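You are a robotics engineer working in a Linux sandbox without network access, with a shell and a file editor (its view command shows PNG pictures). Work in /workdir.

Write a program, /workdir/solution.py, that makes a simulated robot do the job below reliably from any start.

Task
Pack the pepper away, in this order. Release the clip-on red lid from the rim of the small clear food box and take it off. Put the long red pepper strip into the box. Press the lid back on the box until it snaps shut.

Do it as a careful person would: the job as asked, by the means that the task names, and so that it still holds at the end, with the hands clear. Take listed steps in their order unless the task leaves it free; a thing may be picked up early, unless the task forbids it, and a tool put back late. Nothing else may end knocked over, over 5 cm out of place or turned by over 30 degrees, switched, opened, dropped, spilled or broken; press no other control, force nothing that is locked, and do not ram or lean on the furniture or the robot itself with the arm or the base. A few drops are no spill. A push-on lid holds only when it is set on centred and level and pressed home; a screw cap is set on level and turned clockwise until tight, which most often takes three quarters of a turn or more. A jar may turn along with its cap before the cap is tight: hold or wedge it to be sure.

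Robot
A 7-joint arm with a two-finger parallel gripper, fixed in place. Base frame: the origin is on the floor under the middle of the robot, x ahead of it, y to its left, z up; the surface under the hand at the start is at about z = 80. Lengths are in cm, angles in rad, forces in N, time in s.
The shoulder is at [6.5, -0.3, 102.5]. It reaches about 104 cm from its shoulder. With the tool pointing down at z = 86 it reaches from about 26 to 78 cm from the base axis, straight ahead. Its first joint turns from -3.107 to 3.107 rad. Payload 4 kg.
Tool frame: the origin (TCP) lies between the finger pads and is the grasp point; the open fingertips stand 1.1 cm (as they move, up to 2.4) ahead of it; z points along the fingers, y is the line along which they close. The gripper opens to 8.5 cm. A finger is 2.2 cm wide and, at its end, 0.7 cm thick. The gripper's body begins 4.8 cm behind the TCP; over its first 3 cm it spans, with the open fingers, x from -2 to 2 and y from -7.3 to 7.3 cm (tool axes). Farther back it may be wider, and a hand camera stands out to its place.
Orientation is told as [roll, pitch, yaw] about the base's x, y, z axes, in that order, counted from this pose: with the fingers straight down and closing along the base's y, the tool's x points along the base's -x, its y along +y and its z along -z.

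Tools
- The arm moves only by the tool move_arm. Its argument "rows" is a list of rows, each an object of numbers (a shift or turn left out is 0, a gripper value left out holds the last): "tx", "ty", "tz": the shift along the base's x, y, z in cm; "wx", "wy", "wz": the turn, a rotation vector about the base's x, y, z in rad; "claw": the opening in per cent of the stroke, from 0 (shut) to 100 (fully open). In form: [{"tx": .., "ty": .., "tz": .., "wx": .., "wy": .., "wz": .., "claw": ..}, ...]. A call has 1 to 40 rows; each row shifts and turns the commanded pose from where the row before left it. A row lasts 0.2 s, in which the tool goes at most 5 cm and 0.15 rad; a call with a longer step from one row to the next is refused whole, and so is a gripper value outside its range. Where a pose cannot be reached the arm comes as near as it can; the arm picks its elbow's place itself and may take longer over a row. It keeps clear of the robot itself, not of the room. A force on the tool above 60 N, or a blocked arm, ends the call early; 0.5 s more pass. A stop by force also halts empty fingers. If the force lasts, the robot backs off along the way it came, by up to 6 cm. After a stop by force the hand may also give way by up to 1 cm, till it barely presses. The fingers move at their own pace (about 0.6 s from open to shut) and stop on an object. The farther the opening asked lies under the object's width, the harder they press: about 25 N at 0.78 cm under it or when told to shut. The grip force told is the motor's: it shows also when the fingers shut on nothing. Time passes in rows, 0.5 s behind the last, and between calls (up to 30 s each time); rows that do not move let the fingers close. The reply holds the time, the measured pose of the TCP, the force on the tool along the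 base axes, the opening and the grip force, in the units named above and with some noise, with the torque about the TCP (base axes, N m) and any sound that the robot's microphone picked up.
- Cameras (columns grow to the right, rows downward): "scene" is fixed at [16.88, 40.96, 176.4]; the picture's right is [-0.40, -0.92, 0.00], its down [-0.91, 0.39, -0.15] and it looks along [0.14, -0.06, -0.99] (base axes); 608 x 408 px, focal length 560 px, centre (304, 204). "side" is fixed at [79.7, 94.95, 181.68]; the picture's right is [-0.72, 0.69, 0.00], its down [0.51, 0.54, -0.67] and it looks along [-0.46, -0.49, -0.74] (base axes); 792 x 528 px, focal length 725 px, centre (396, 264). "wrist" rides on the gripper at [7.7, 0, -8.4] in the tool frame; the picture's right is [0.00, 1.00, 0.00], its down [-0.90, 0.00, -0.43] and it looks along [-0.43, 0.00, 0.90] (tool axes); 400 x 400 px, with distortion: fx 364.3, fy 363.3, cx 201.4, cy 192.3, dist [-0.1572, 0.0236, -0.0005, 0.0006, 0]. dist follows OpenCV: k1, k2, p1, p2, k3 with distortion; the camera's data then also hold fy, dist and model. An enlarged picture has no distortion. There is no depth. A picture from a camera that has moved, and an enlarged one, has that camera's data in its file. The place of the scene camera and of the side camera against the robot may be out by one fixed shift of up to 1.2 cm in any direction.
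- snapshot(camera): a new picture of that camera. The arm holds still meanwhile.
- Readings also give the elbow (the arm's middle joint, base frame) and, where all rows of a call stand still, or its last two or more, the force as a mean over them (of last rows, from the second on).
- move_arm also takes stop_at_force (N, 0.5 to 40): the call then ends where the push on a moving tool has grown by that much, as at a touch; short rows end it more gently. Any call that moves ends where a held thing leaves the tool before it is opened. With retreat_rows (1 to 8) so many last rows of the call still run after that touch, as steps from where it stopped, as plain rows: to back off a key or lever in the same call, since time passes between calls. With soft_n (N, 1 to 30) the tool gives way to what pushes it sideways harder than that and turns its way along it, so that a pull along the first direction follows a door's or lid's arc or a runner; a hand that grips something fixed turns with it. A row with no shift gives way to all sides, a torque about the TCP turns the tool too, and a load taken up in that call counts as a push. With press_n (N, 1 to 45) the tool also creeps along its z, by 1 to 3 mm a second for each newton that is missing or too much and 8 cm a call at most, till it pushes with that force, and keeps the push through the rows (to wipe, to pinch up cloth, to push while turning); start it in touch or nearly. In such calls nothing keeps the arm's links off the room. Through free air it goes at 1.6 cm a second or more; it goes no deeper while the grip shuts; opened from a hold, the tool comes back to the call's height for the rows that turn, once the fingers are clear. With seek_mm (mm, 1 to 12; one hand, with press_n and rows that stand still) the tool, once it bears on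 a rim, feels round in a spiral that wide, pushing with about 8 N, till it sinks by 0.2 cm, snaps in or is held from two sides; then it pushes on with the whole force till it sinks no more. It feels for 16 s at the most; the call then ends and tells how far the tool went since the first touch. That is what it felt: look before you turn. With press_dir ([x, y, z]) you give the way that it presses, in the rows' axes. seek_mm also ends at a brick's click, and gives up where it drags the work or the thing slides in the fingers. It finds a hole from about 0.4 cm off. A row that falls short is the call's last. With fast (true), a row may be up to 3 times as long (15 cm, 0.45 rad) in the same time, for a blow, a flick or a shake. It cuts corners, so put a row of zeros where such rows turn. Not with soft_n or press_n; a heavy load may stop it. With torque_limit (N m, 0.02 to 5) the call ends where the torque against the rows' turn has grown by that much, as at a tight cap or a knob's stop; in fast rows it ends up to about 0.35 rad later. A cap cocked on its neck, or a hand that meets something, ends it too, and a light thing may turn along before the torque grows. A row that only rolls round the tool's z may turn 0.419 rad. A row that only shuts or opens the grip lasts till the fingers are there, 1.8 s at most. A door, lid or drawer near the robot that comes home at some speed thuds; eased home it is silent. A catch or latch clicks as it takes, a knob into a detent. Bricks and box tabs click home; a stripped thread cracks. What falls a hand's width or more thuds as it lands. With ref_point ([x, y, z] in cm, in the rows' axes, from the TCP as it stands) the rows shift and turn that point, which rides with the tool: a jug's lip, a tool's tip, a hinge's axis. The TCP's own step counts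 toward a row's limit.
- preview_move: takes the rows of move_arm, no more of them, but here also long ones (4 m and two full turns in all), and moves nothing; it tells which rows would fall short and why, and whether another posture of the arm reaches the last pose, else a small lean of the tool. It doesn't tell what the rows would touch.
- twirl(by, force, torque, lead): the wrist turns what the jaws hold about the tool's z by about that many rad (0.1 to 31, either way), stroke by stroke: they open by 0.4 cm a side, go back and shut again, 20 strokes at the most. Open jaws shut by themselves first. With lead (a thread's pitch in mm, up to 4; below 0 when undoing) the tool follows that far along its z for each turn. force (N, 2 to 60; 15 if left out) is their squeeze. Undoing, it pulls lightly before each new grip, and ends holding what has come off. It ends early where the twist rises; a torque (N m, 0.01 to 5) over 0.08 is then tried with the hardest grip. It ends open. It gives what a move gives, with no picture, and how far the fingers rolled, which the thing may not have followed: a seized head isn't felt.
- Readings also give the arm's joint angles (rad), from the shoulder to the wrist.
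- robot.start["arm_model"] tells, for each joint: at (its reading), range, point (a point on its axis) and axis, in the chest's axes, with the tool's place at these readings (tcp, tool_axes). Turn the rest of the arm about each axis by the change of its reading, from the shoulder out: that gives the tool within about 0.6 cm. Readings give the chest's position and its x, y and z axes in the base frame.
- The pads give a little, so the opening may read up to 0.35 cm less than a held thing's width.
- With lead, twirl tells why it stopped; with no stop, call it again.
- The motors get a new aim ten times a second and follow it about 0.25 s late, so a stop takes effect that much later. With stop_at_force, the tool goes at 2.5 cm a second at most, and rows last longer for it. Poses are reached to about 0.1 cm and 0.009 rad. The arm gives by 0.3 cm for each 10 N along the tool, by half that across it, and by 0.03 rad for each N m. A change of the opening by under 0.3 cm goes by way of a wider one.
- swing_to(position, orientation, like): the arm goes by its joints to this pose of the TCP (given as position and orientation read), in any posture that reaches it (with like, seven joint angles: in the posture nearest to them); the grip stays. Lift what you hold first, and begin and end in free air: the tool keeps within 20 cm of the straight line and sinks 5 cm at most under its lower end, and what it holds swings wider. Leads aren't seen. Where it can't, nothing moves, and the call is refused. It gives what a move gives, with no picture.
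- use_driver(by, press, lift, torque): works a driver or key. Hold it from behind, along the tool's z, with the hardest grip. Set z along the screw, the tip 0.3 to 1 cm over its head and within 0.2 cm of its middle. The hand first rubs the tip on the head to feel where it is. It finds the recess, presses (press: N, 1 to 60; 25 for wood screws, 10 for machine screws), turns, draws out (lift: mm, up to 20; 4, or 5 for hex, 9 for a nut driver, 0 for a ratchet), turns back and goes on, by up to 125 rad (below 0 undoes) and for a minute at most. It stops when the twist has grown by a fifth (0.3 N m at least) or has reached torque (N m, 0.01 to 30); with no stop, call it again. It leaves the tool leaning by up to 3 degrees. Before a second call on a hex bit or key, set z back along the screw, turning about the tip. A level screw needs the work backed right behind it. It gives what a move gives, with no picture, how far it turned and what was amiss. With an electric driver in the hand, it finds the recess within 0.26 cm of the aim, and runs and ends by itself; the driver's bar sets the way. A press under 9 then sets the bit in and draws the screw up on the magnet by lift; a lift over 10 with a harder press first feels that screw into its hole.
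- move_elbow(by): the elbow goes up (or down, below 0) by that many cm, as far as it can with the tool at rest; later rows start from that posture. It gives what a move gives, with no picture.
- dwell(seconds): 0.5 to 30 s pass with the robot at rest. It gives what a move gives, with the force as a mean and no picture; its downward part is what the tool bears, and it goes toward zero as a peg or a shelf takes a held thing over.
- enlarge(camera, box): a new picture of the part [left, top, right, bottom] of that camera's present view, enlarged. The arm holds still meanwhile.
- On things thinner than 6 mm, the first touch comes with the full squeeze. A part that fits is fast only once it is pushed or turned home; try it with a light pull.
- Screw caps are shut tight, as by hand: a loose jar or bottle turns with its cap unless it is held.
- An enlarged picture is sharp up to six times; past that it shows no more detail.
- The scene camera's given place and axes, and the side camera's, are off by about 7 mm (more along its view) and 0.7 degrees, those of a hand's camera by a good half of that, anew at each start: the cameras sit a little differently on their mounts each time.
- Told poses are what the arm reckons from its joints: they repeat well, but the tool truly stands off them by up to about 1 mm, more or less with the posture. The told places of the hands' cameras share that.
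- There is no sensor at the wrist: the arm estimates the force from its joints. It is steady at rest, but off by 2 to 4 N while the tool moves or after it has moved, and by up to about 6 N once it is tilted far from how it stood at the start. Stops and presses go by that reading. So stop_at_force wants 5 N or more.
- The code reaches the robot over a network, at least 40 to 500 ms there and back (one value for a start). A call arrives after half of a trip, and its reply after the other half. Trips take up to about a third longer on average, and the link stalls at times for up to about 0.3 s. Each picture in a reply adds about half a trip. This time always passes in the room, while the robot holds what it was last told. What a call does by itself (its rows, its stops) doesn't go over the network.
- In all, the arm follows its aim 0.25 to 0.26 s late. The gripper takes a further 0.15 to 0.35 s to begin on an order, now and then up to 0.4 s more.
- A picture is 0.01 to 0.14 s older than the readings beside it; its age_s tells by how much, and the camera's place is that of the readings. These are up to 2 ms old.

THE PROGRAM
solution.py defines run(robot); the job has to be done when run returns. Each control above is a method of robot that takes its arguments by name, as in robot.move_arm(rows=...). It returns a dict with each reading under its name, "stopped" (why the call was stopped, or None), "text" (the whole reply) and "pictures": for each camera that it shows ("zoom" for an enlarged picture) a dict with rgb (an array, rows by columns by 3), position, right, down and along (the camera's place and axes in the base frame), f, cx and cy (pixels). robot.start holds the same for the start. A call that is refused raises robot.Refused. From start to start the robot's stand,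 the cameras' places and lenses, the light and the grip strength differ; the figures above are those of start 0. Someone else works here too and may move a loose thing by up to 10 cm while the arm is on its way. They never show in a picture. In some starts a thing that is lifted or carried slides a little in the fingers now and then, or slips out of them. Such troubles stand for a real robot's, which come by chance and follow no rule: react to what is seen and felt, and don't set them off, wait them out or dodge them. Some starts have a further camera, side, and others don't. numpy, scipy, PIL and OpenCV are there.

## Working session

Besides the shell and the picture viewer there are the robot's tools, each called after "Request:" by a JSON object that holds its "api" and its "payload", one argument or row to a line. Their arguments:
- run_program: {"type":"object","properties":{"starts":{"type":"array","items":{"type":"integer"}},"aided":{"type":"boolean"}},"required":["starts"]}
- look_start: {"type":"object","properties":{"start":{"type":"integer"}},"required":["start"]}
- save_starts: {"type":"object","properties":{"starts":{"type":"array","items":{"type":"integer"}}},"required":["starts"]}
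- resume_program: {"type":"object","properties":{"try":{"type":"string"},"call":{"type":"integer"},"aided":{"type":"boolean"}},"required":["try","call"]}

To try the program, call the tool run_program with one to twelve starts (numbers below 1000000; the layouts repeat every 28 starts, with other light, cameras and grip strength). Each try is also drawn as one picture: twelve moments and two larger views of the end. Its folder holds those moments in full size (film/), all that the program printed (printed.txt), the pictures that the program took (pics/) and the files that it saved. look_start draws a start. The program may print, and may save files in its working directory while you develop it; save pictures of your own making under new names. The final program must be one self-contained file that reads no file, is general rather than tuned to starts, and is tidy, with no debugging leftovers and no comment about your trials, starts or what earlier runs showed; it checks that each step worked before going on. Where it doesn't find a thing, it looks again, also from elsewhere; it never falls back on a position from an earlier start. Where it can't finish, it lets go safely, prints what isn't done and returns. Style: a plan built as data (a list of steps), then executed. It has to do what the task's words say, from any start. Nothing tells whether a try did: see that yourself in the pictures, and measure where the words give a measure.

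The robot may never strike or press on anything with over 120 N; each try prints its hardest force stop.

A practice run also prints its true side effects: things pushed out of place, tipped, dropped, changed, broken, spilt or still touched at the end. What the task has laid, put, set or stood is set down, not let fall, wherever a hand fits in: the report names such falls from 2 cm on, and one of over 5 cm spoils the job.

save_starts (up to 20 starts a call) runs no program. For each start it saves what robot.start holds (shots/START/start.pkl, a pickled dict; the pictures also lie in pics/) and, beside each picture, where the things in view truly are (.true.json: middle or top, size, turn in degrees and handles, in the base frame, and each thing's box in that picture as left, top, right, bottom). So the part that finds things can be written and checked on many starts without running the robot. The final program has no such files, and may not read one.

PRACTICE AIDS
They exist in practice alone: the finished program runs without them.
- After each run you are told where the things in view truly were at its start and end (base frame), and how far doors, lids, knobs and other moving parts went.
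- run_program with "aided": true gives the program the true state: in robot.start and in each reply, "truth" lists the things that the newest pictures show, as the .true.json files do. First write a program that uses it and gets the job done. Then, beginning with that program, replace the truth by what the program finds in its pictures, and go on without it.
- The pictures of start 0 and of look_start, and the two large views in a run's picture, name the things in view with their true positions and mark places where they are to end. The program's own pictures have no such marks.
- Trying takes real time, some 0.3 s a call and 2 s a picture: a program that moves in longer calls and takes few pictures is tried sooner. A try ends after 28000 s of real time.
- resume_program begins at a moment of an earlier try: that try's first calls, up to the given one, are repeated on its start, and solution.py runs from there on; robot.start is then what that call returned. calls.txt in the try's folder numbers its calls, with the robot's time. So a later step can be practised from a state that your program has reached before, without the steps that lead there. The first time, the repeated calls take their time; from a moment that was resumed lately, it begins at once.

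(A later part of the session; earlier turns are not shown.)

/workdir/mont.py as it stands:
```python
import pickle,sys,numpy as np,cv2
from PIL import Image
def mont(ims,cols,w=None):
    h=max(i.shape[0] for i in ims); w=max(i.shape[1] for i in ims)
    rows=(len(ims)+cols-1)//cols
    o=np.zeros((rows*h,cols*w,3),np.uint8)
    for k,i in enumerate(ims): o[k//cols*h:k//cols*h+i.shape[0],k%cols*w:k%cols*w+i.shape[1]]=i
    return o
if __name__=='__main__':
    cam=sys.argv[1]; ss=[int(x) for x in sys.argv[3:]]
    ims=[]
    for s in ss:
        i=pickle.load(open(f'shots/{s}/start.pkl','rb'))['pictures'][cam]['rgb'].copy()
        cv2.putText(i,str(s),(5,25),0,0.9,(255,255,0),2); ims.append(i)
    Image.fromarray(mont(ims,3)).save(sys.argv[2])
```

View /workdir/v/m1.png

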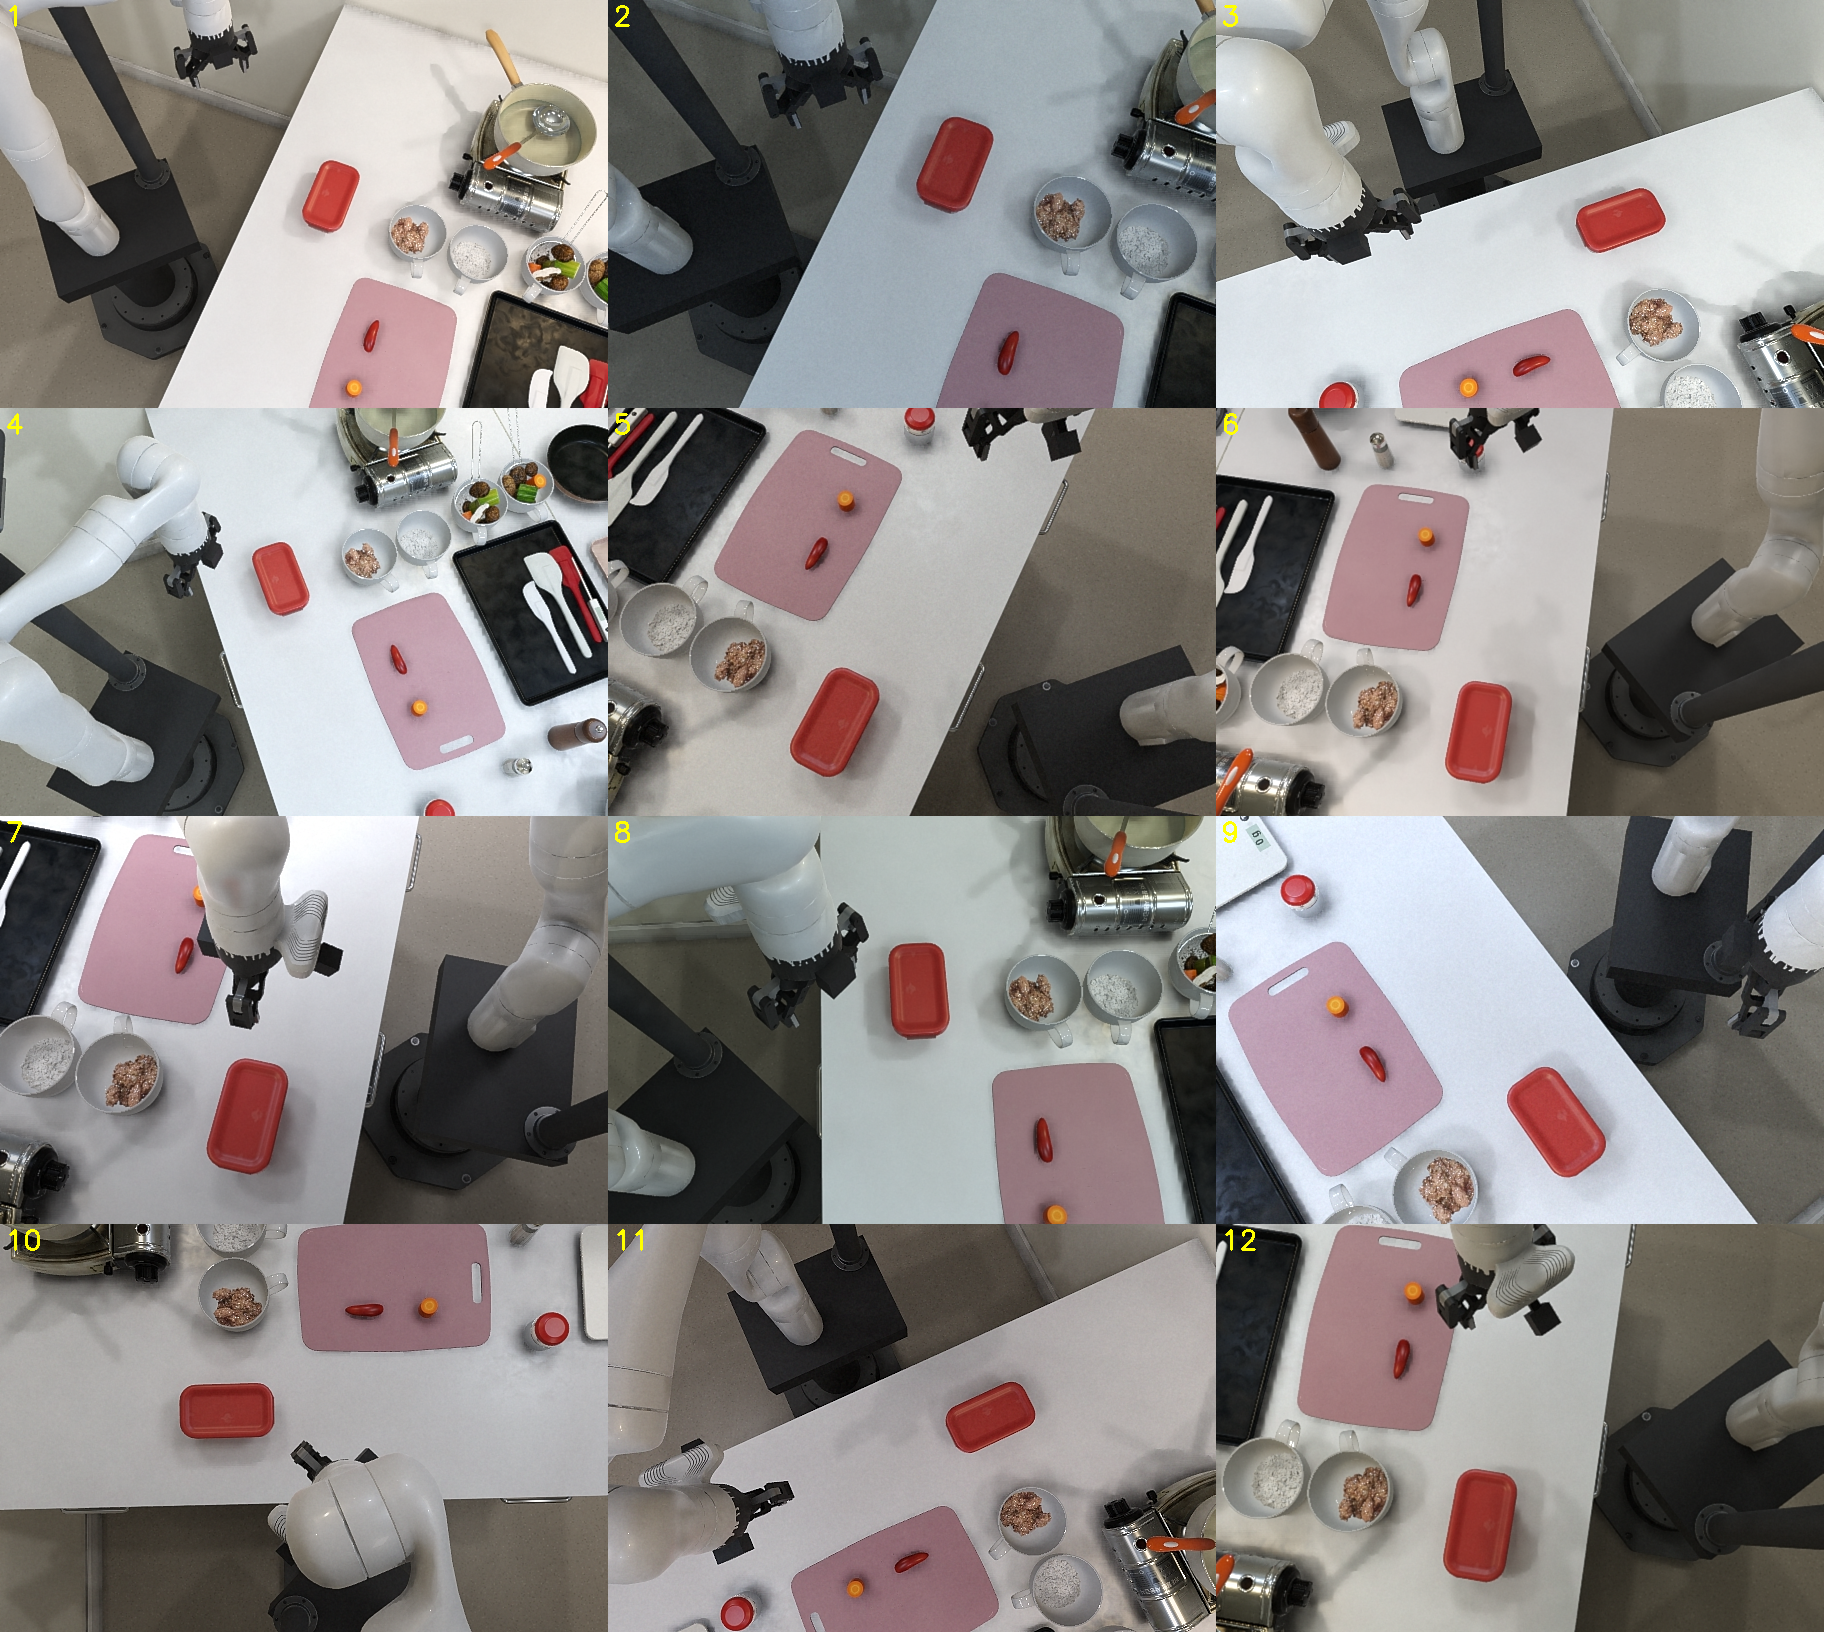

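View /workdir/v/m2.png

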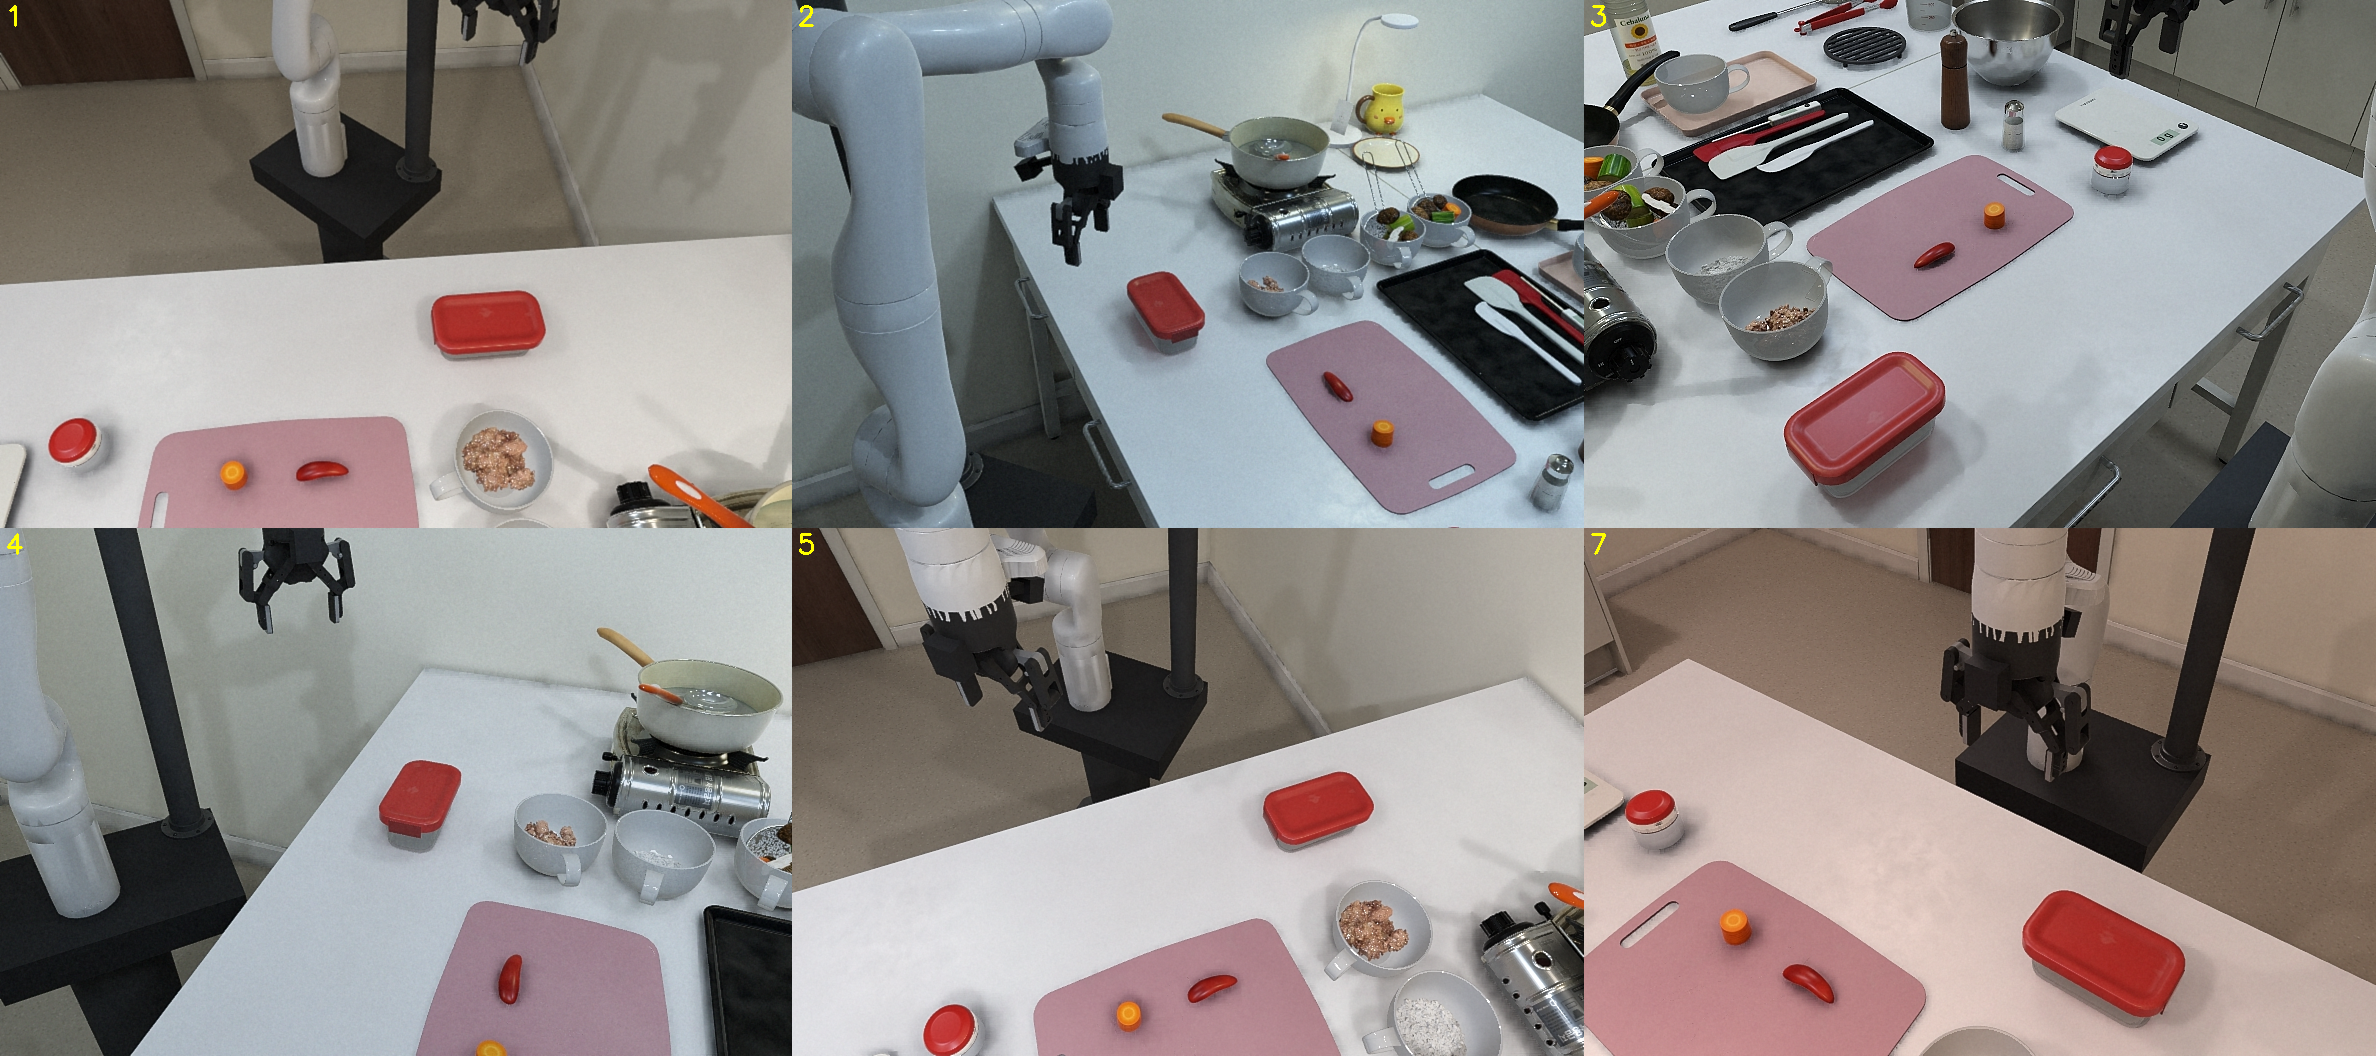

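```bash
cd /workdir; cat > solution.py <<'E'
import numpy as np
from PIL import Image
def proj(c,p):
    d=np.array(p)-c['position']; z=d@c['along']
    return c['cx']+c['f']*(d@c['right'])/z, c['cy']+c['f']*(d@c['down'])/z
def run(robot):
    s=robot.start
    print(s.keys()); print(s['truth'])
    print([m for m in dir(robot) if not m.startswith('_')])
    T={t['name']:t for t in s['truth']} if isinstance(s['truth'],list) else s['truth']
    p=T['food box']['centre']
    for cam in ('side','scene'):
        u,v=proj(s['pictures'][cam],p)
        r=robot.enlarge(camera=cam,box=[int(u-66),int(v-55),int(u+66),int(v+45)])
        print(r['text']); z=r['pictures']['zoom']; print({k:(v if k!='rgb' else v.shape) for k,v in z.items()})
E
```

```text
(no output)
```

Request:
{"api": "run_program", "payload": {
  "starts": [4,3],
  "aided": true
}}

```text
start 4: the program ran to its end; ended at 0 s after 2 calls; force stops 0; side effects: none; picture: runs/003_start4/film.png
truly, at the start (base frame, cm): food box middle [19.1, 50.2, 83.0], turned -45.0 degrees; pepper strip middle [50.9, 45.3, 81.2], turned -45.0 degrees; lid middle [19.1, 50.2, 85.9], turned -45.0 degrees
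truly, at the end (base frame, cm): food box middle [19.1, 50.2, 83.0], turned -45.0 degrees; pepper strip middle [50.9, 45.3, 81.2], turned -45.0 degrees; lid middle [19.1, 50.2, 85.9], turned -45.0 degrees
dict_keys(['stopped', 'text', 'clock', 'position', 'orientation', 'force', 'ft_torque', 'grip_width', 'gripper_force', 'joint angles', 'elbow', 'chest position', 'chest axes', 'truth', 'pictures', 'arm_model'])
[{'name': 'food box', 'centre': [19.1, 50.2, 83.0], 'size': [16.2, 9.0, 6.1], 'yaw': -45.0, 'tilt': 0, 'foot_top_z': [80.0, 86.1]}, {'name': 'pepper strip', 'centre': [50.9, 45.3, 81.2], 'size': [7.4, 2.5, 1.6], 'yaw': -45.0, 'tilt': 1, 'foot_top_z': [80.4, 82.0]}, {'name': 'lid', 'centre': [19.1, 50.2, 85.9], 'size': [17.0, 9.8, 1.7], 'yaw': -45.0, 'tilt': 0, 'foot_top_z': [85.1, 86.8]}]
['Refused', 'start']
5.28 times; it has an f, cx and cy of its own
{'position': array([ 85.88,  13.09, 139.96]), 'right': array([0.434 , 0.9009, 0.    ]), 'down': array([ 0.5141, -0.2476, -0.8212]), 'along': array([-0.7399,  0.3564, -0.5706]), 'f': 3226.4, 'cx': 248.2, 'cy': 184.8, 'age_s': 0.099, 'rgb': (528, 792, 3)}
4.08 times; it has an f, cx and cy of its own
{'position': array([ 41.77,   7.92, 206.  ]), 'right': array([0.9092, 0.4164, 0.    ]), 'down': array([ 0.3937, -0.8595, -0.326 ]), 'along': array([-0.1357,  0.2963, -0.9454]), 'f': 2286.8, 'cx': 357.0, 'cy': 314.2, 'age_s': 0.083, 'rgb': (408, 608, 3)}

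start 3: the program ran to its end; ended at 0 s after 2 calls; force stops 0; side effects: none; picture: runs/003_start3/film.png
truly, at the start (base frame, cm): food box middle [44.0, 27.0, 83.0], turned -90.0 degrees; pepper strip middle [63.1, 1.0, 81.2], turned -90.0 degrees; kitchen timer dial middle [57.5, -32.5, 84.8], turned to 0.0 degrees (shut 0.0, open 355.0); carrot piece middle [63.0, -11.0, 81.8], turned -90.0 degrees; kitchen timer middle [57.5, -32.5, 81.7], turned -80.0 degrees; chopping board middle [68.0, -4.9, 80.2], turned -90.0 degrees
truly, at the end (base frame, cm): food box middle [44.0, 27.0, 83.0], turned -90.0 degrees; pepper strip middle [63.1, 1.0, 81.2], turned -90.0 degrees; kitchen timer dial middle [57.5, -32.5, 84.8], turned to 0.0 degrees (shut 0.0, open 355.0); carrot piece middle [63.0, -11.0, 81.8], turned -90.0 degrees; kitchen timer middle [57.5, -32.5, 81.7], turned -80.0 degrees; chopping board middle [68.0, -4.9, 80.2], turned -90.0 degrees
truly, parts that move: kitchen timer dial turns from 0 (shut) to 355 (open) degrees: 0 at the start, 0 to 0 on the way, 0 at the end
dict_keys(['stopped', 'text', 'clock', 'position', 'orientation', 'force', 'ft_torque', 'grip_width', 'gripper_force', 'joint angles', 'elbow', 'chest position', 'chest axes', 'truth', 'pictures', 'arm_model'])
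[{'name': 'food box', 'centre': [44.0, 27.0, 83.0], 'size': [16.2, 9.0, 6.1], 'yaw': -90.0, 'tilt': 0, 'foot_top_z': [80.0, 86.1]}, {'name': 'pepper strip', 'centre': [63.1, 1.0, 81.2], 'size': [7.4, 2.5, 1.6], 'yaw': -90.0, 'tilt': 1, 'foot_top_z': [80.4, 82.0]}, {'name': 'kitchen timer dial', 'centre': [57.5, -32.5, 84.8], 'moves': 'turns', 'axis': [0.0, 0.0, -1.0], 'pivot': [57.5, -32.5, 83.9], 'now': 0.0, 'shut_open': [0.0, 355.0]}, {'name': 'carrot piece', 'centre': [63.0, -11.0, 81.8], 'size': [3.3, 3.3, 3.0], 'yaw': -90.0, 'tilt': 3, 'foot_top_z': [80.2, 83.4]}, {'name': 'kitchen timer', 'centre': [57.5, -32.5, 81.7], 'size': [6.2, 6.2, 3.4], 'yaw': -80.0, 'tilt': 0, 'foot_top_z': [80.0, 83.4]}, {'name': 'chopping board', 'centre': [68.0, -4.9, 80.2], 'size': [37.3, 25.9, 0.4], 'yaw': -90.0, 'tilt': 0, 'foot_top_z': [80.0, 80.4]}]
['Refused', 'start']
5.28 times; it has an f, cx and cy of its own
{'position': array([  1.84,  50.2 , 147.75]), 'right': array([-0.6915, -0.7224,  0.    ]), 'down': array([-0.4798,  0.4593, -0.7476]), 'along': array([ 0.54  , -0.517 , -0.6642]), 'f': 3751.5, 'cx': 997.9, 'cy': -554.4, 'age_s': 0.029, 'rgb': (528, 792, 3)}
4.08 times; it has an f, cx and cy of its own
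{'position': array([ 68.07,  -3.25, 168.52]), 'right': array([0.3574, 0.934 , 0.    ]), 'down': array([ 0.859 , -0.3287, -0.3925]), 'along': array([-0.3666,  0.1403, -0.9198]), 'f': 1809.3, 'cx': -83.6, 'cy': 167.3, 'age_s': 0.033, 'rgb': (408, 608, 3)}
```

```bash
cd /workdir; ls -R runs | head -60; python3 -c "
from mont import *
import glob
fs=sorted(glob.glob('runs/003*/pics/*zoom*.png')); print(fs)
Image.fromarray(mont([np.array(Image.open(f).convert('RGB')) for f in fs],2)).save('v/a.png')"
```

```text
runs:
003_start3
003_start4

runs/003_start3:
calls.txt
film
film.png
pics
printed.txt
solution.py

runs/003_start3/film:
00_0s.png
01_0s.png
02_0s.png
03_0s.png
04_0s.png
05_0s.png
06_0s.png
07_0s.png
08_0s.png
09_0s.png
10_0s.png
11_0s.png

runs/003_start3/pics:
000_scene.json
000_scene.png
000_side.json
000_side.png
000_wrist.json
000_wrist.png
001_zoom.json
001_zoom.png
002_zoom.json
002_zoom.png

runs/003_start4:
calls.txt
film
film.png
pics
printed.txt
solution.py

runs/003_start4/film:
00_0s.png
01_0s.png
02_0s.png
03_0s.png
04_0s.png
05_0s.png
06_0s.png
07_0s.png
08_0s.png
09_0s.png
10_0s.png
11_0s.png

['runs/003_start3/pics/001_zoom.png', 'runs/003_start3/pics/002_zoom.png', 'runs/003_start4/pics/001_zoom.png', 'runs/003_start4/pics/002_zoom.png']
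```

View /workdir/v/a.png

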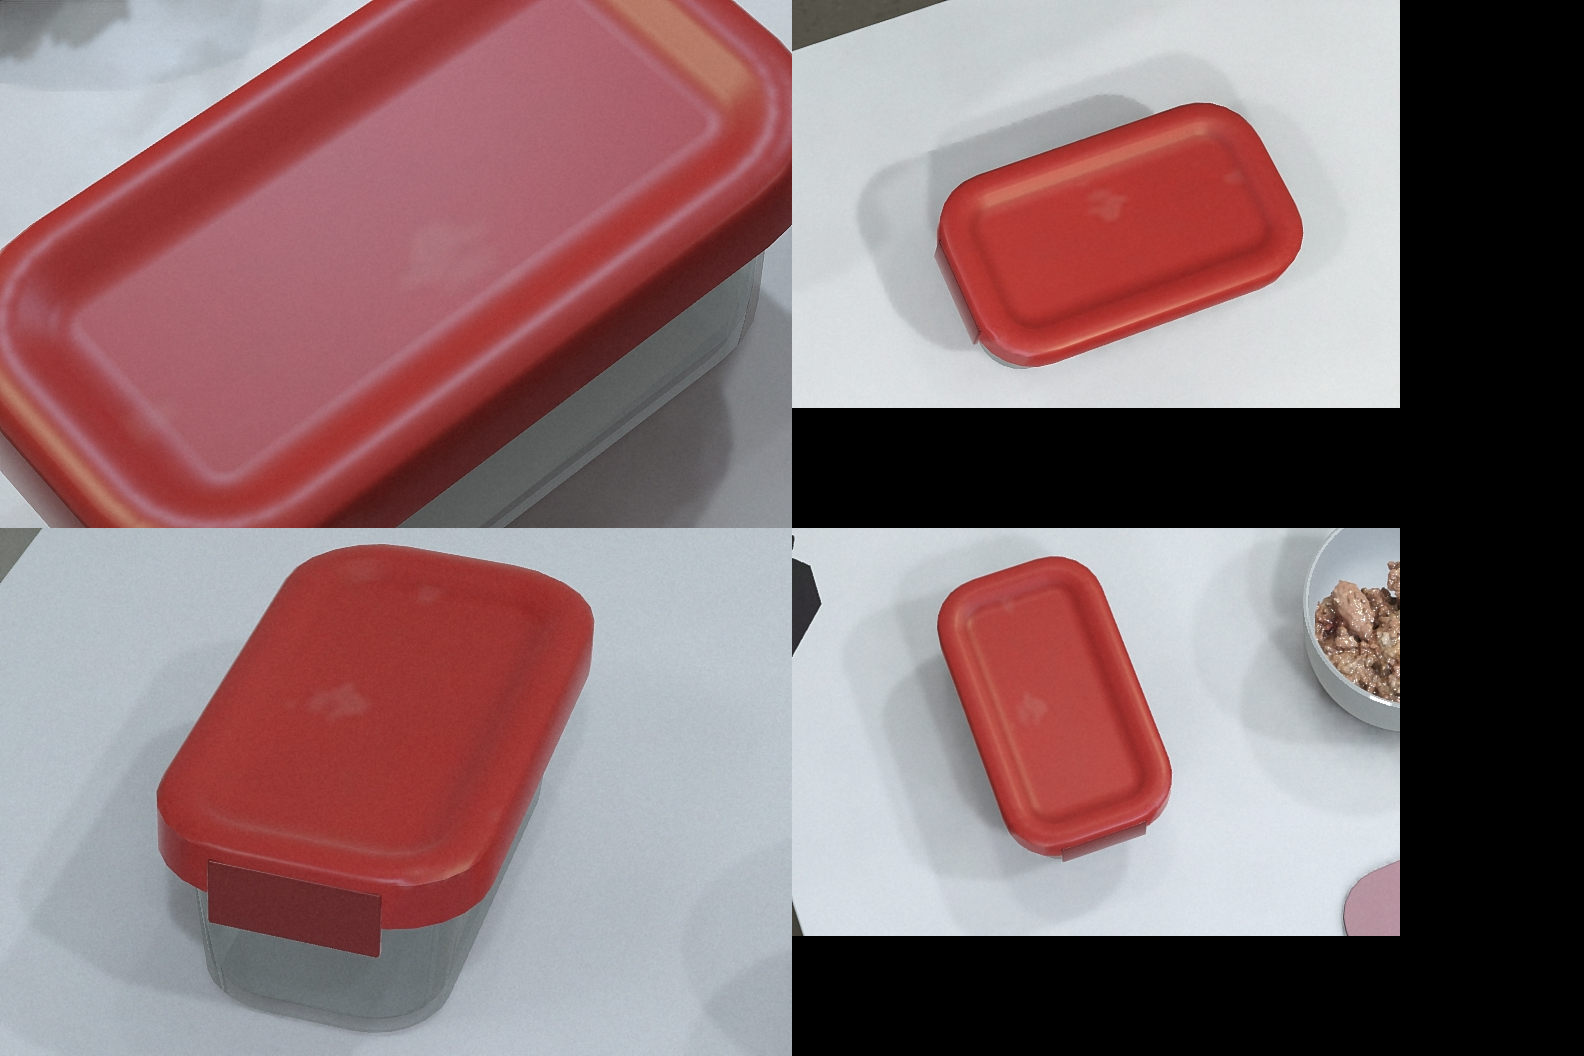

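```bash
cd /workdir; cat > lib.py <<'E'
import numpy as np, cv2, math
from scipy.spatial.transform import Rotation as Rot
R0=np.diag([-1.,1.,-1.])
def Rof(o): return Rot.from_euler('xyz',o).as_matrix()@R0
def ori(R): return Rot.from_matrix(R@R0).as_euler('xyz')
def rv(v): return Rot.from_rotvec(np.array(v,float)).as_matrix()
def unit(v): v=np.array(v,float); return v/np.linalg.norm(v)
def frame(z,x):
    z=unit(z); x=np.array(x,float); x=unit(x-z*(x@z)); return np.column_stack([x,np.cross(z,x),z])
def proj(c,p):
    d=np.array(p,float)-c['position']; z=d@c['along']
    x,y=(d@c['right'])/z,(d@c['down'])/z
    if c.get('dist') is not None:
        k1,k2,p1,p2,k3=c['dist']; r=x*x+y*y; g=1+k1*r+k2*r*r+k3*r**3
        x,y=x*g+2*p1*x*y+p2*(r+2*x*x),y*g+p1*(r+2*y*y)+2*p2*x*y
    return np.stack([c['cx']+c['f']*x, c['cy']+c.get('fy',c['f'])*y],-1)
class A:
    def __init__(s,robot):
        s.r=robot; s.last=robot.start; s.sync()
    def sync(s):
        s.p=np.array(s.last['position'],float); s.R=Rof(s.last['orientation'])
    def log(s,r,tag=''):
        s.last=r
        print(tag,'t=%.1f'%r['clock'],'p',r['position'],'o',r['orientation'],'F',r['force'],'T',r['ft_torque'],'w',r['grip_width'],r['gripper_force'],'STOP:'+str(r['stopped']) if r['stopped'] else '', *[l for l in r['text'].split('\n') if l.split(':')[0] not in ('clock','position','orientation','force','ft_torque','grip_width','gripper_force','joint angles','elbow','chest position','chest axes')])
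        if 'truth' in r:
            for t in r['truth']:
                if t['name'] in('lid','food box') or 'flap' in t['name'] or 'clip' in t['name'] or 'tab' in t['name']: print('       ',t['name'],t['centre'],t.get('yaw'),t.get('tilt'),t.get('foot_top_z'),t.get('size'),t.get('now',''))
        return r
    def rows(s,p,R,step=4.5,turn=0.14,n=None):
        d=np.array(p,float)-s.p; w=Rot.from_matrix(R@s.R.T).as_rotvec()
        n=n or max(1,math.ceil(np.linalg.norm(d)/step),math.ceil(np.linalg.norm(w)/turn))
        return [dict(zip(('tx','ty','tz','wx','wy','wz'),map(float,np.r_[d,w]/n))) for _ in range(n)]
    def go(s,p=None,R=None,claw=None,step=4.5,turn=0.14,n=None,tag='',still=0,**kw):
        p=s.p if p is None else np.array(p,float); R=s.R if R is None else R
        rows=s.rows(p,R,step,turn,n)+[{'tx':0.}]*still
        if claw is not None: rows[0]=dict(rows[0],claw=float(claw))
        for i in range(0,len(rows),40):
            r=s.log(s.r.move_arm(rows=rows[i:i+40],**kw),tag)
            if r['stopped']: s.sync(); return r
        s.p,s.R=p,R
        if 'press_n' in kw or 'soft_n' in kw: s.sync()
        return r
    def by(s,d,**kw): return s.go(s.p+np.array(d,float),**kw)
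    def grip(s,c,tag='grip'): return s.log(s.r.move_arm(rows=[{'claw':float(c)}]),tag)
    def snap(s,cam='wrist'):
        r=s.r.snapshot(camera=cam)
        if 'truth' in r:
            for t in r['truth']:
                if t['name'] in('lid','food box'): print('   snap',t['name'],t['centre'],t.get('yaw'),t.get('tilt'),t.get('foot_top_z'),t.get('size'))
        return r['pictures'][cam]
    def zoom(s,cam,p,half,c=None):
        c=c or s.r.start['pictures'][cam]
        u,v=proj(c,p); H,W=c['rgb'].shape[:2]; hv=half*H/W
        u=min(max(u,half),W-half); v=min(max(v,hv),H-hv)
        r=s.r.enlarge(camera=cam,box=[int(u-half),int(v-hv),int(u+half),int(v+hv)])
        if 'truth' in r:
            for t in r['truth']:
                if t['name'] in('lid','food box'): print('   zoom',t['name'],t['centre'],t.get('yaw'),t.get('tilt'),t.get('foot_top_z'),t.get('size'))
        return r['pictures']['zoom']
def camto(pos,target):
    """tool pose that puts wrist camera at pos, looking at target, camera side low"""
    a=unit(np.array(target,float)-pos); right=unit(np.cross([0,0,1],a)); down=np.cross(a,right)
    x=-0.43*a-0.903*down; z=0.903*a-0.43*down
    R=frame(z,x); return np.array(pos)-R@np.array([7.7,0,-8.4]),R
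E
cat > mk.sh <<'E'
#!/bin/bash
cat lib.py $1 > solution.py
E
chmod +x mk.sh
cat > e1.py <<'E'
def run(robot):
    a=A(robot)
    for pos,tg in (([44,0,92],[44,18.5,85]),([56,8,92],[44,18.5,85]),([58,16,99],[44,18.5,85]),([44,14,112],[44,27,86])):
        p,R=camto(np.array(pos,float),tg)
        print(p,ori(R))
        a.go([p[0],p[1],max(p[2],103)],R)
        r=a.go(p,R); print(r['joint angles'], list(r['pictures']))
        c=a.snap()
        a.zoom('wrist',tg,80,c)
        a.go([p[0],p[1],max(p[2],103)],R)
E
./mk.sh e1.py
```

```text
(no output)
```

Request:
{"api": "run_program", "payload": {
  "starts": [3],
  "aided": true
}}

```text
start 3: the program ran to its end; ended at 20 s after 20 calls; force stops 0; side effects: none; picture: runs/004_start3/film.png
truly, at the start (base frame, cm): food box middle [44.0, 27.0, 83.0], turned -90.0 degrees; pepper strip middle [63.1, 1.0, 81.2], turned -90.0 degrees; kitchen timer dial middle [57.5, -32.5, 84.8], turned to 0.0 degrees (shut 0.0, open 355.0); carrot piece middle [63.0, -11.0, 81.8], turned -90.0 degrees; kitchen timer middle [57.5, -32.5, 81.7], turned -80.0 degrees; chopping board middle [68.0, -4.9, 80.2], turned -90.0 degrees
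truly, at the end (base frame, cm): food box middle [44.0, 27.0, 83.0], turned -90.0 degrees; pepper strip middle [63.1, 1.0, 81.2], turned -90.0 degrees; lid middle [44.0, 27.0, 85.9], turned -90.0 degrees; minced chicken middle [63.4, 25.2, 82.0]; mince cup middle [65.7, 23.4, 83.8], turned -72.0 degrees; chicken morsel middle [66.7, 28.2, 82.1]; utensil drawer middle [46.3, 11.6, 70.2], slid to 0.0 (shut 0.0, open 33.0); stove knob middle [70.3, 42.0, 84.0], turned to 0.0 degrees (shut 0.0, open 170.0); starch cup middle [78.8, 23.6, 83.8], turned -99.0 degrees; gas can lever middle [71.2, 48.7, 85.4], slid to 0.0 (shut 0.0, open 2.4); chopping board middle [68.0, -4.9, 80.2], turned -90.0 degrees; carrot piece middle [63.0, -11.0, 81.8], turned -90.0 degrees
truly, parts that move: kitchen timer dial turns from 0 (shut) to 355 (open) degrees: 0 at the start, 0 to 0 on the way, 0 at the end; utensil drawer slides from 0 (shut) to 330 (open) mm: 0 at the start, 0 to 0 on the way, 0 at the end; stove knob turns from 0 (shut) to 170 (open) degrees: 0 at the start, 0 to 0 on the way, 0 at the end; gas can lever slides from 0 (shut) to 24 (open) mm: 0 at the start, 0 to 0 on the way, 0 at the end; gas can cover turns from 0 (shut) to 108 (open) degrees: -0 at the start, -0 to -0 on the way, -0 at the end
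0.0, 86.1] [16.2, 9.0, 6.1] 
        lid [44.0, 27.0, 85.9] -90.0 0 [85.1, 86.8] [17.0, 9.8, 1.7] 
 t=13.4 p [48.0, 17.81, 93.7] o [-0.002, -0.353, 2.967] F [-0.4, 1.3, 1.2] T [-0.19, -0.11, 0.19] w 8.51 0.0  joints allow a turn about the tool's z of: [3.316, -4.538]
        food box [44.0, 27.0, 83.0] -90.0 0 [80.0, 86.1] [16.2, 9.0, 6.1] 
        lid [44.0, 27.0, 85.9] -90.0 0 [85.1, 86.8] [17.0, 9.8, 1.7] 
[0.298, 0.668, 0.012, 1.319, -0.164, 1.473, -0.421] []
   snap food box [44.0, 27.0, 83.0] -90.0 0 [80.0, 86.1] [16.2, 9.0, 6.1]
   snap lid [44.0, 27.0, 85.9] -90.0 0 [85.1, 86.8] [17.0, 9.8, 1.7]
   zoom food box [44.0, 27.0, 83.0] -90.0 0 [80.0, 86.1] [16.2, 9.0, 6.1]
   zoom lid [44.0, 27.0, 85.9] -90.0 0 [85.1, 86.8] [17.0, 9.8, 1.7]
 t=14.9 p [48.02, 17.75, 103.01] o [-0.002, -0.347, 2.967] F [-1.2, 1.5, 0.1] T [-0.11, -0.25, 0.13] w 8.51 0.0  joints allow a turn about the tool's z of: [3.142, -4.363]
        food box [44.0, 27.0, 83.0] -90.0 0 [80.0, 86.1] [16.2, 9.0, 6.1] 
        lid [44.0, 27.0, 85.9] -90.0 0 [85.1, 86.8] [17.0, 9.8, 1.7] 
[ 44.          21.86008518 103.74960237] [ 0.         -0.0192284   1.57079633]
 t=17.7 p [43.97, 21.84, 103.7] o [-0.005, -0.021, 1.567] F [-0.5, 0.0, 0.0] T [0.0, -0.14, 0.2] w 8.51 0.0  joints allow a turn about the tool's z of: [1.222, -6.109]
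        food box [44.0, 27.0, 83.0] -90.0 0 [80.0, 86.1] [16.2, 9.0, 6.1] 
        lid [44.0, 27.0, 85.9] -90.0 0 [85.1, 86.8] [17.0, 9.8, 1.7] 
 t=18.5 p [43.98, 21.85, 103.72] o [-0.005, -0.021, 1.571] F [0.5, -0.5, -0.2] T [0.06, 0.05, 0.17] w 8.51 0.1  mean force: [0.1, -0.45, -0.14] joints allow a turn about the tool's z of: [1.222, -6.109]
        food box [44.0, 27.0, 83.0] -90.0 0 [80.0, 86.1] [16.2, 9.0, 6.1] 
        lid [44.0, 27.0, 85.9] -90.0 0 [85.1, 86.8] [17.0, 9.8, 1.7] 
[0.723, 0.314, 0.297, 1.52, -0.112, 1.309, -1.981] []
   snap food box [44.0, 27.0, 83.0] -90.0 0 [80.0, 86.1] [16.2, 9.0, 6.1]
   snap lid [44.0, 27.0, 85.9] -90.0 0 [85.1, 86.8] [17.0, 9.8, 1.7]
   zoom food box [44.0, 27.0, 83.0] -90.0 0 [80.0, 86.1] [16.2, 9.0, 6.1]
   zoom lid [44.0, 27.0, 85.9] -90.0 0 [85.1, 86.8] [17.0, 9.8, 1.7]
 t=19.6 p [43.98, 21.85, 103.71] o [-0.004, -0.021, 1.571] F [0.3, -0.1, -0.5] T [0.03, 0.04, 0.17] w 8.51 0.1  mean force: [0.47, -0.18, -0.24] joints allow a turn about the tool's z of: [1.222, -6.109]
        food box [44.0, 27.0, 83.0] -90.0 0 [80.0, 86.1] [16.2, 9.0, 6.1] 
        lid [44.0, 27.0, 85.9] -90.0 0 [85.1, 86.8] [17.0, 9.8, 1.7]
```

```bash
cd /workdir; cat > show.py <<'E'
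import sys,glob
from mont import *
# show.py out cols scale files...
out,cols,sc=sys.argv[1],int(sys.argv[2]),float(sys.argv[3])
ims=[]
for f in sys.argv[4:]:
    i=np.array(Image.open(f).convert('RGB'))
    if sc>10: i=cv2.resize(i,None,fx=sc/i.shape[1],fy=sc/i.shape[1],interpolation=cv2.INTER_AREA if sc<i.shape[1] else cv2.INTER_CUBIC)
    elif sc!=1: i=cv2.resize(i,None,fx=sc,fy=sc,interpolation=cv2.INTER_AREA if sc<1 else cv2.INTER_CUBIC)
    i=np.ascontiguousarray(i); cv2.putText(i,f.split('/')[-1][:-4],(4,14),0,0.5,(0,0,255),1); ims.append(i)
Image.fromarray(mont(ims,cols)).save(out)
E
ls runs/004_start3/pics/*.png; python3 show.py v/a.png 4 1 runs/004_start3/pics/0{0[1-9],[1-9]?}_*.png 2>&1 || python3 show.py v/a.png 4 1 $(ls runs/004_start3/pics/*.png | tail -n +4)
```

```text
runs/004_start3/pics/000_scene.png
runs/004_start3/pics/000_side.png
runs/004_start3/pics/000_wrist.png
runs/004_start3/pics/003_wrist.png
runs/004_start3/pics/004_zoom.png
runs/004_start3/pics/009_wrist.png
runs/004_start3/pics/010_zoom.png
runs/004_start3/pics/015_wrist.png
runs/004_start3/pics/016_zoom.png
runs/004_start3/pics/021_wrist.png
runs/004_start3/pics/022_zoom.png
```

View /workdir/v/a.png

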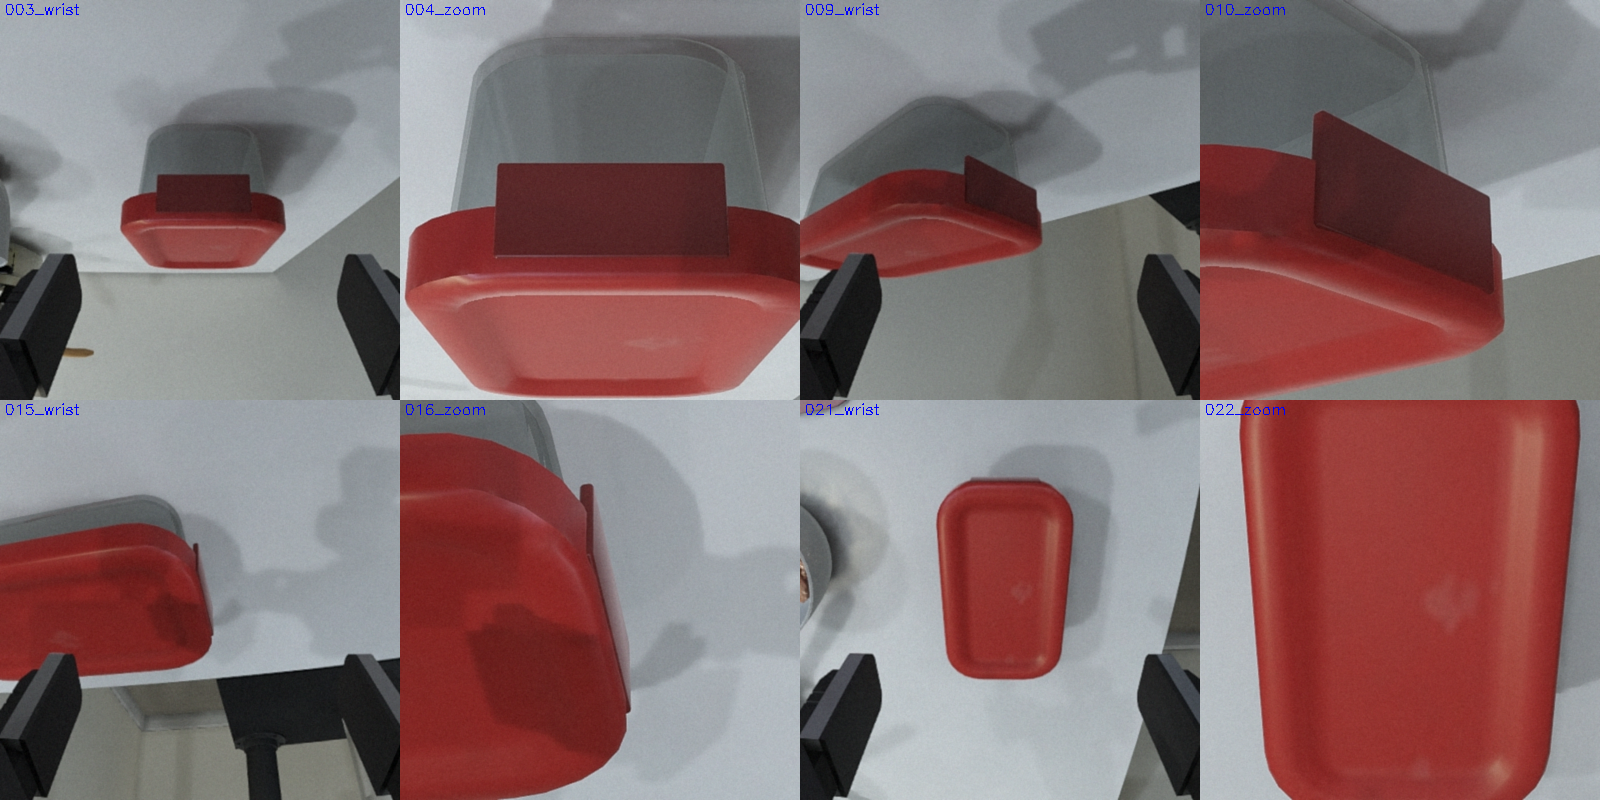

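```bash
cd /workdir; cat > tri.py <<'E'
import json,numpy as np
from lib import *
from PIL import Image
def cam(f):
    c=json.load(open(f+'.json'))
    for k in('position','right','down','along'): c[k]=np.array(c[k])
    c['rgb']=np.array(Image.open(f+'.png').convert('RGB'))
    return c
def ray(c,u,v):
    if c.get('dist') is not None:
        K=np.array([[c['f'],0,c['cx']],[0,c['fy'],c['cy']],[0,0,1]])
        x,y=cv2.undistortPoints(np.array([[[u,v]]],float),K,np.array(c['dist']))[0,0]
    else: x,y=(u-c['cx'])/c['f'],(v-c['cy'])/c.get('fy',c['f'])
    return unit(c['along']+x*c['right']+y*c['down'])
def tri(obs):
    M=np.zeros((3,3));b=np.zeros(3)
    for c,u,v in obs:
        d=ray(c,u,v);P=np.eye(3)-np.outer(d,d);M+=P;b+=P@c['position']
    p=np.linalg.solve(M,b)
    return p.round(2),[round(float(np.linalg.norm(np.cross(p-c['position'],ray(c,u,v)))),2) for c,u,v in obs]
def onp(c,u,v,ax,val):
    d=ray(c,u,v); return (c['position']+d*(val-c['position'][ax])/d[ax]).round(2)
E
python3 -c "
from tri import *
d='runs/004_start3/pics/'
a,b,c,e=[cam(d+x) for x in('004_zoom','010_zoom','016_zoom','022_zoom')]
print(tri([(a,98,164),(b,123,111),(c,193,85)]))
print(tri([(a,323,164),(b,290,197)]))
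print(tri([(a,96,257),(b,118,225),(c,192,153)]))
print(tri([(a,327,256),(b,293,292),(c,230,312)]))
print('skirt bottom', onp(a,95,207,1,18.5),onp(a,326,207,1,18.5))
print('foot', onp(a,200,37,2,80),onp(a,75,85,2,80),onp(a,345,85,2,80))
print(onp(c,181,87,2,84.1),onp(c,193,85,2,84.1))
"

```

```text
(array([46.38, 18.32, 84.09]), [0.12, 0.02, 0.12])
(array([41.28, 18.37, 84.11]), [0.04, 0.04])
(array([46.35, 18.34, 86.25]), [0.13, 0.05, 0.16])
(array([41.35, 18.33, 86.25]), [0.08, 0.02, 0.09])
skirt bottom [46.33 18.5  85.12] [41.23 18.5  85.13]
foot [44.02 19.85 80.  ] [47.55 22.41 80.  ] [39.94 22.42 80.  ]
[46.51 18.51 84.1 ] [46.52 18.26 84.1 ]
```

```bash
cd /workdir; python3 - <<'E'
s=open('lib.py').read()
s=s.replace("""        if 'truth' in r:
            for t in r['truth']:
                if t['name'] in('lid','food box') or 'flap' in t['name'] or 'clip' in t['name'] or 'tab' in t['name']: print('       ',t['name'],t['centre'],t.get('yaw'),t.get('tilt'),t.get('foot_top_z'),t.get('size'),t.get('now',''))
""","")
s=s.replace("'chest position','chest axes')","'chest position','chest axes',\"joints allow a turn about the tool's z of\")")
s=s.replace("""        if 'truth' in r:
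            for t in r['truth']:
                if t['name'] in('lid','food box'): print('   snap',t['name'],t['centre'],t.get('yaw'),t.get('tilt'),t.get('foot_top_z'),t.get('size'))
""","        s.truth(r)\n")
s=s.replace("""        if 'truth' in r:
            for t in r['truth']:
                if t['name'] in('lid','food box'): print('   zoom',t['name'],t['centre'],t.get('yaw'),t.get('tilt'),t.get('foot_top_z'),t.get('size'))
""","        s.truth(r)\n")
s=s.replace("    def snap(","""    def truth(s,r):
        s.T=getattr(s,'T',{})
        o=[]
        for t in r.get('truth',[]):
            s.T[t['name']]=t
            if t['name'] in('lid','food box') or any(k in t['name'] for k in('flap','clip','tab')): o.append('%s %s y%s t%s %s'%(t['name'],t['centre'],t.get('yaw'),t.get('tilt'),t.get('now','')))
        if o: print('      ',' | '.join(o))
    def snap(""")
s+='''
def tipd(w):
    a=(w/2)/5.7-0.103
    return 2.4+5.7*(math.sqrt(1-a*a)-0.995)
'''
open('lib.py','w').write(s)
E
cat > e2.py <<'E'
def run(robot):
    a=A(robot)
    Rd=frame([0,0,-1],[0,-1,0])
    a.go([44,27,100],Rd,claw=0)
    for p in ([44,27],[40,27],[44,21.5]):
        a.go([*p,90.5],Rd)
        a.go([*p,87.5],Rd,stop_at_force=5,step=0.2,tag='touch')
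        a.go([*p,90.5],Rd)
    th=math.radians(55)
    R=frame([0,math.sin(th),-math.cos(th)],[0,0,1])
    R=frame([0,math.sin(th),-math.cos(th)],[0,0,-1])
    a.go([44,12,100],Rd,claw=75)
    a.go([44,12,100],R)
    a.go([44,14,92],R)
    a.snap(); a.zoom('side',[44,18,86],130); a.zoom('scene',[44,15,86],90)
E
./mk.sh e2.py
```

```text
(no output)
```

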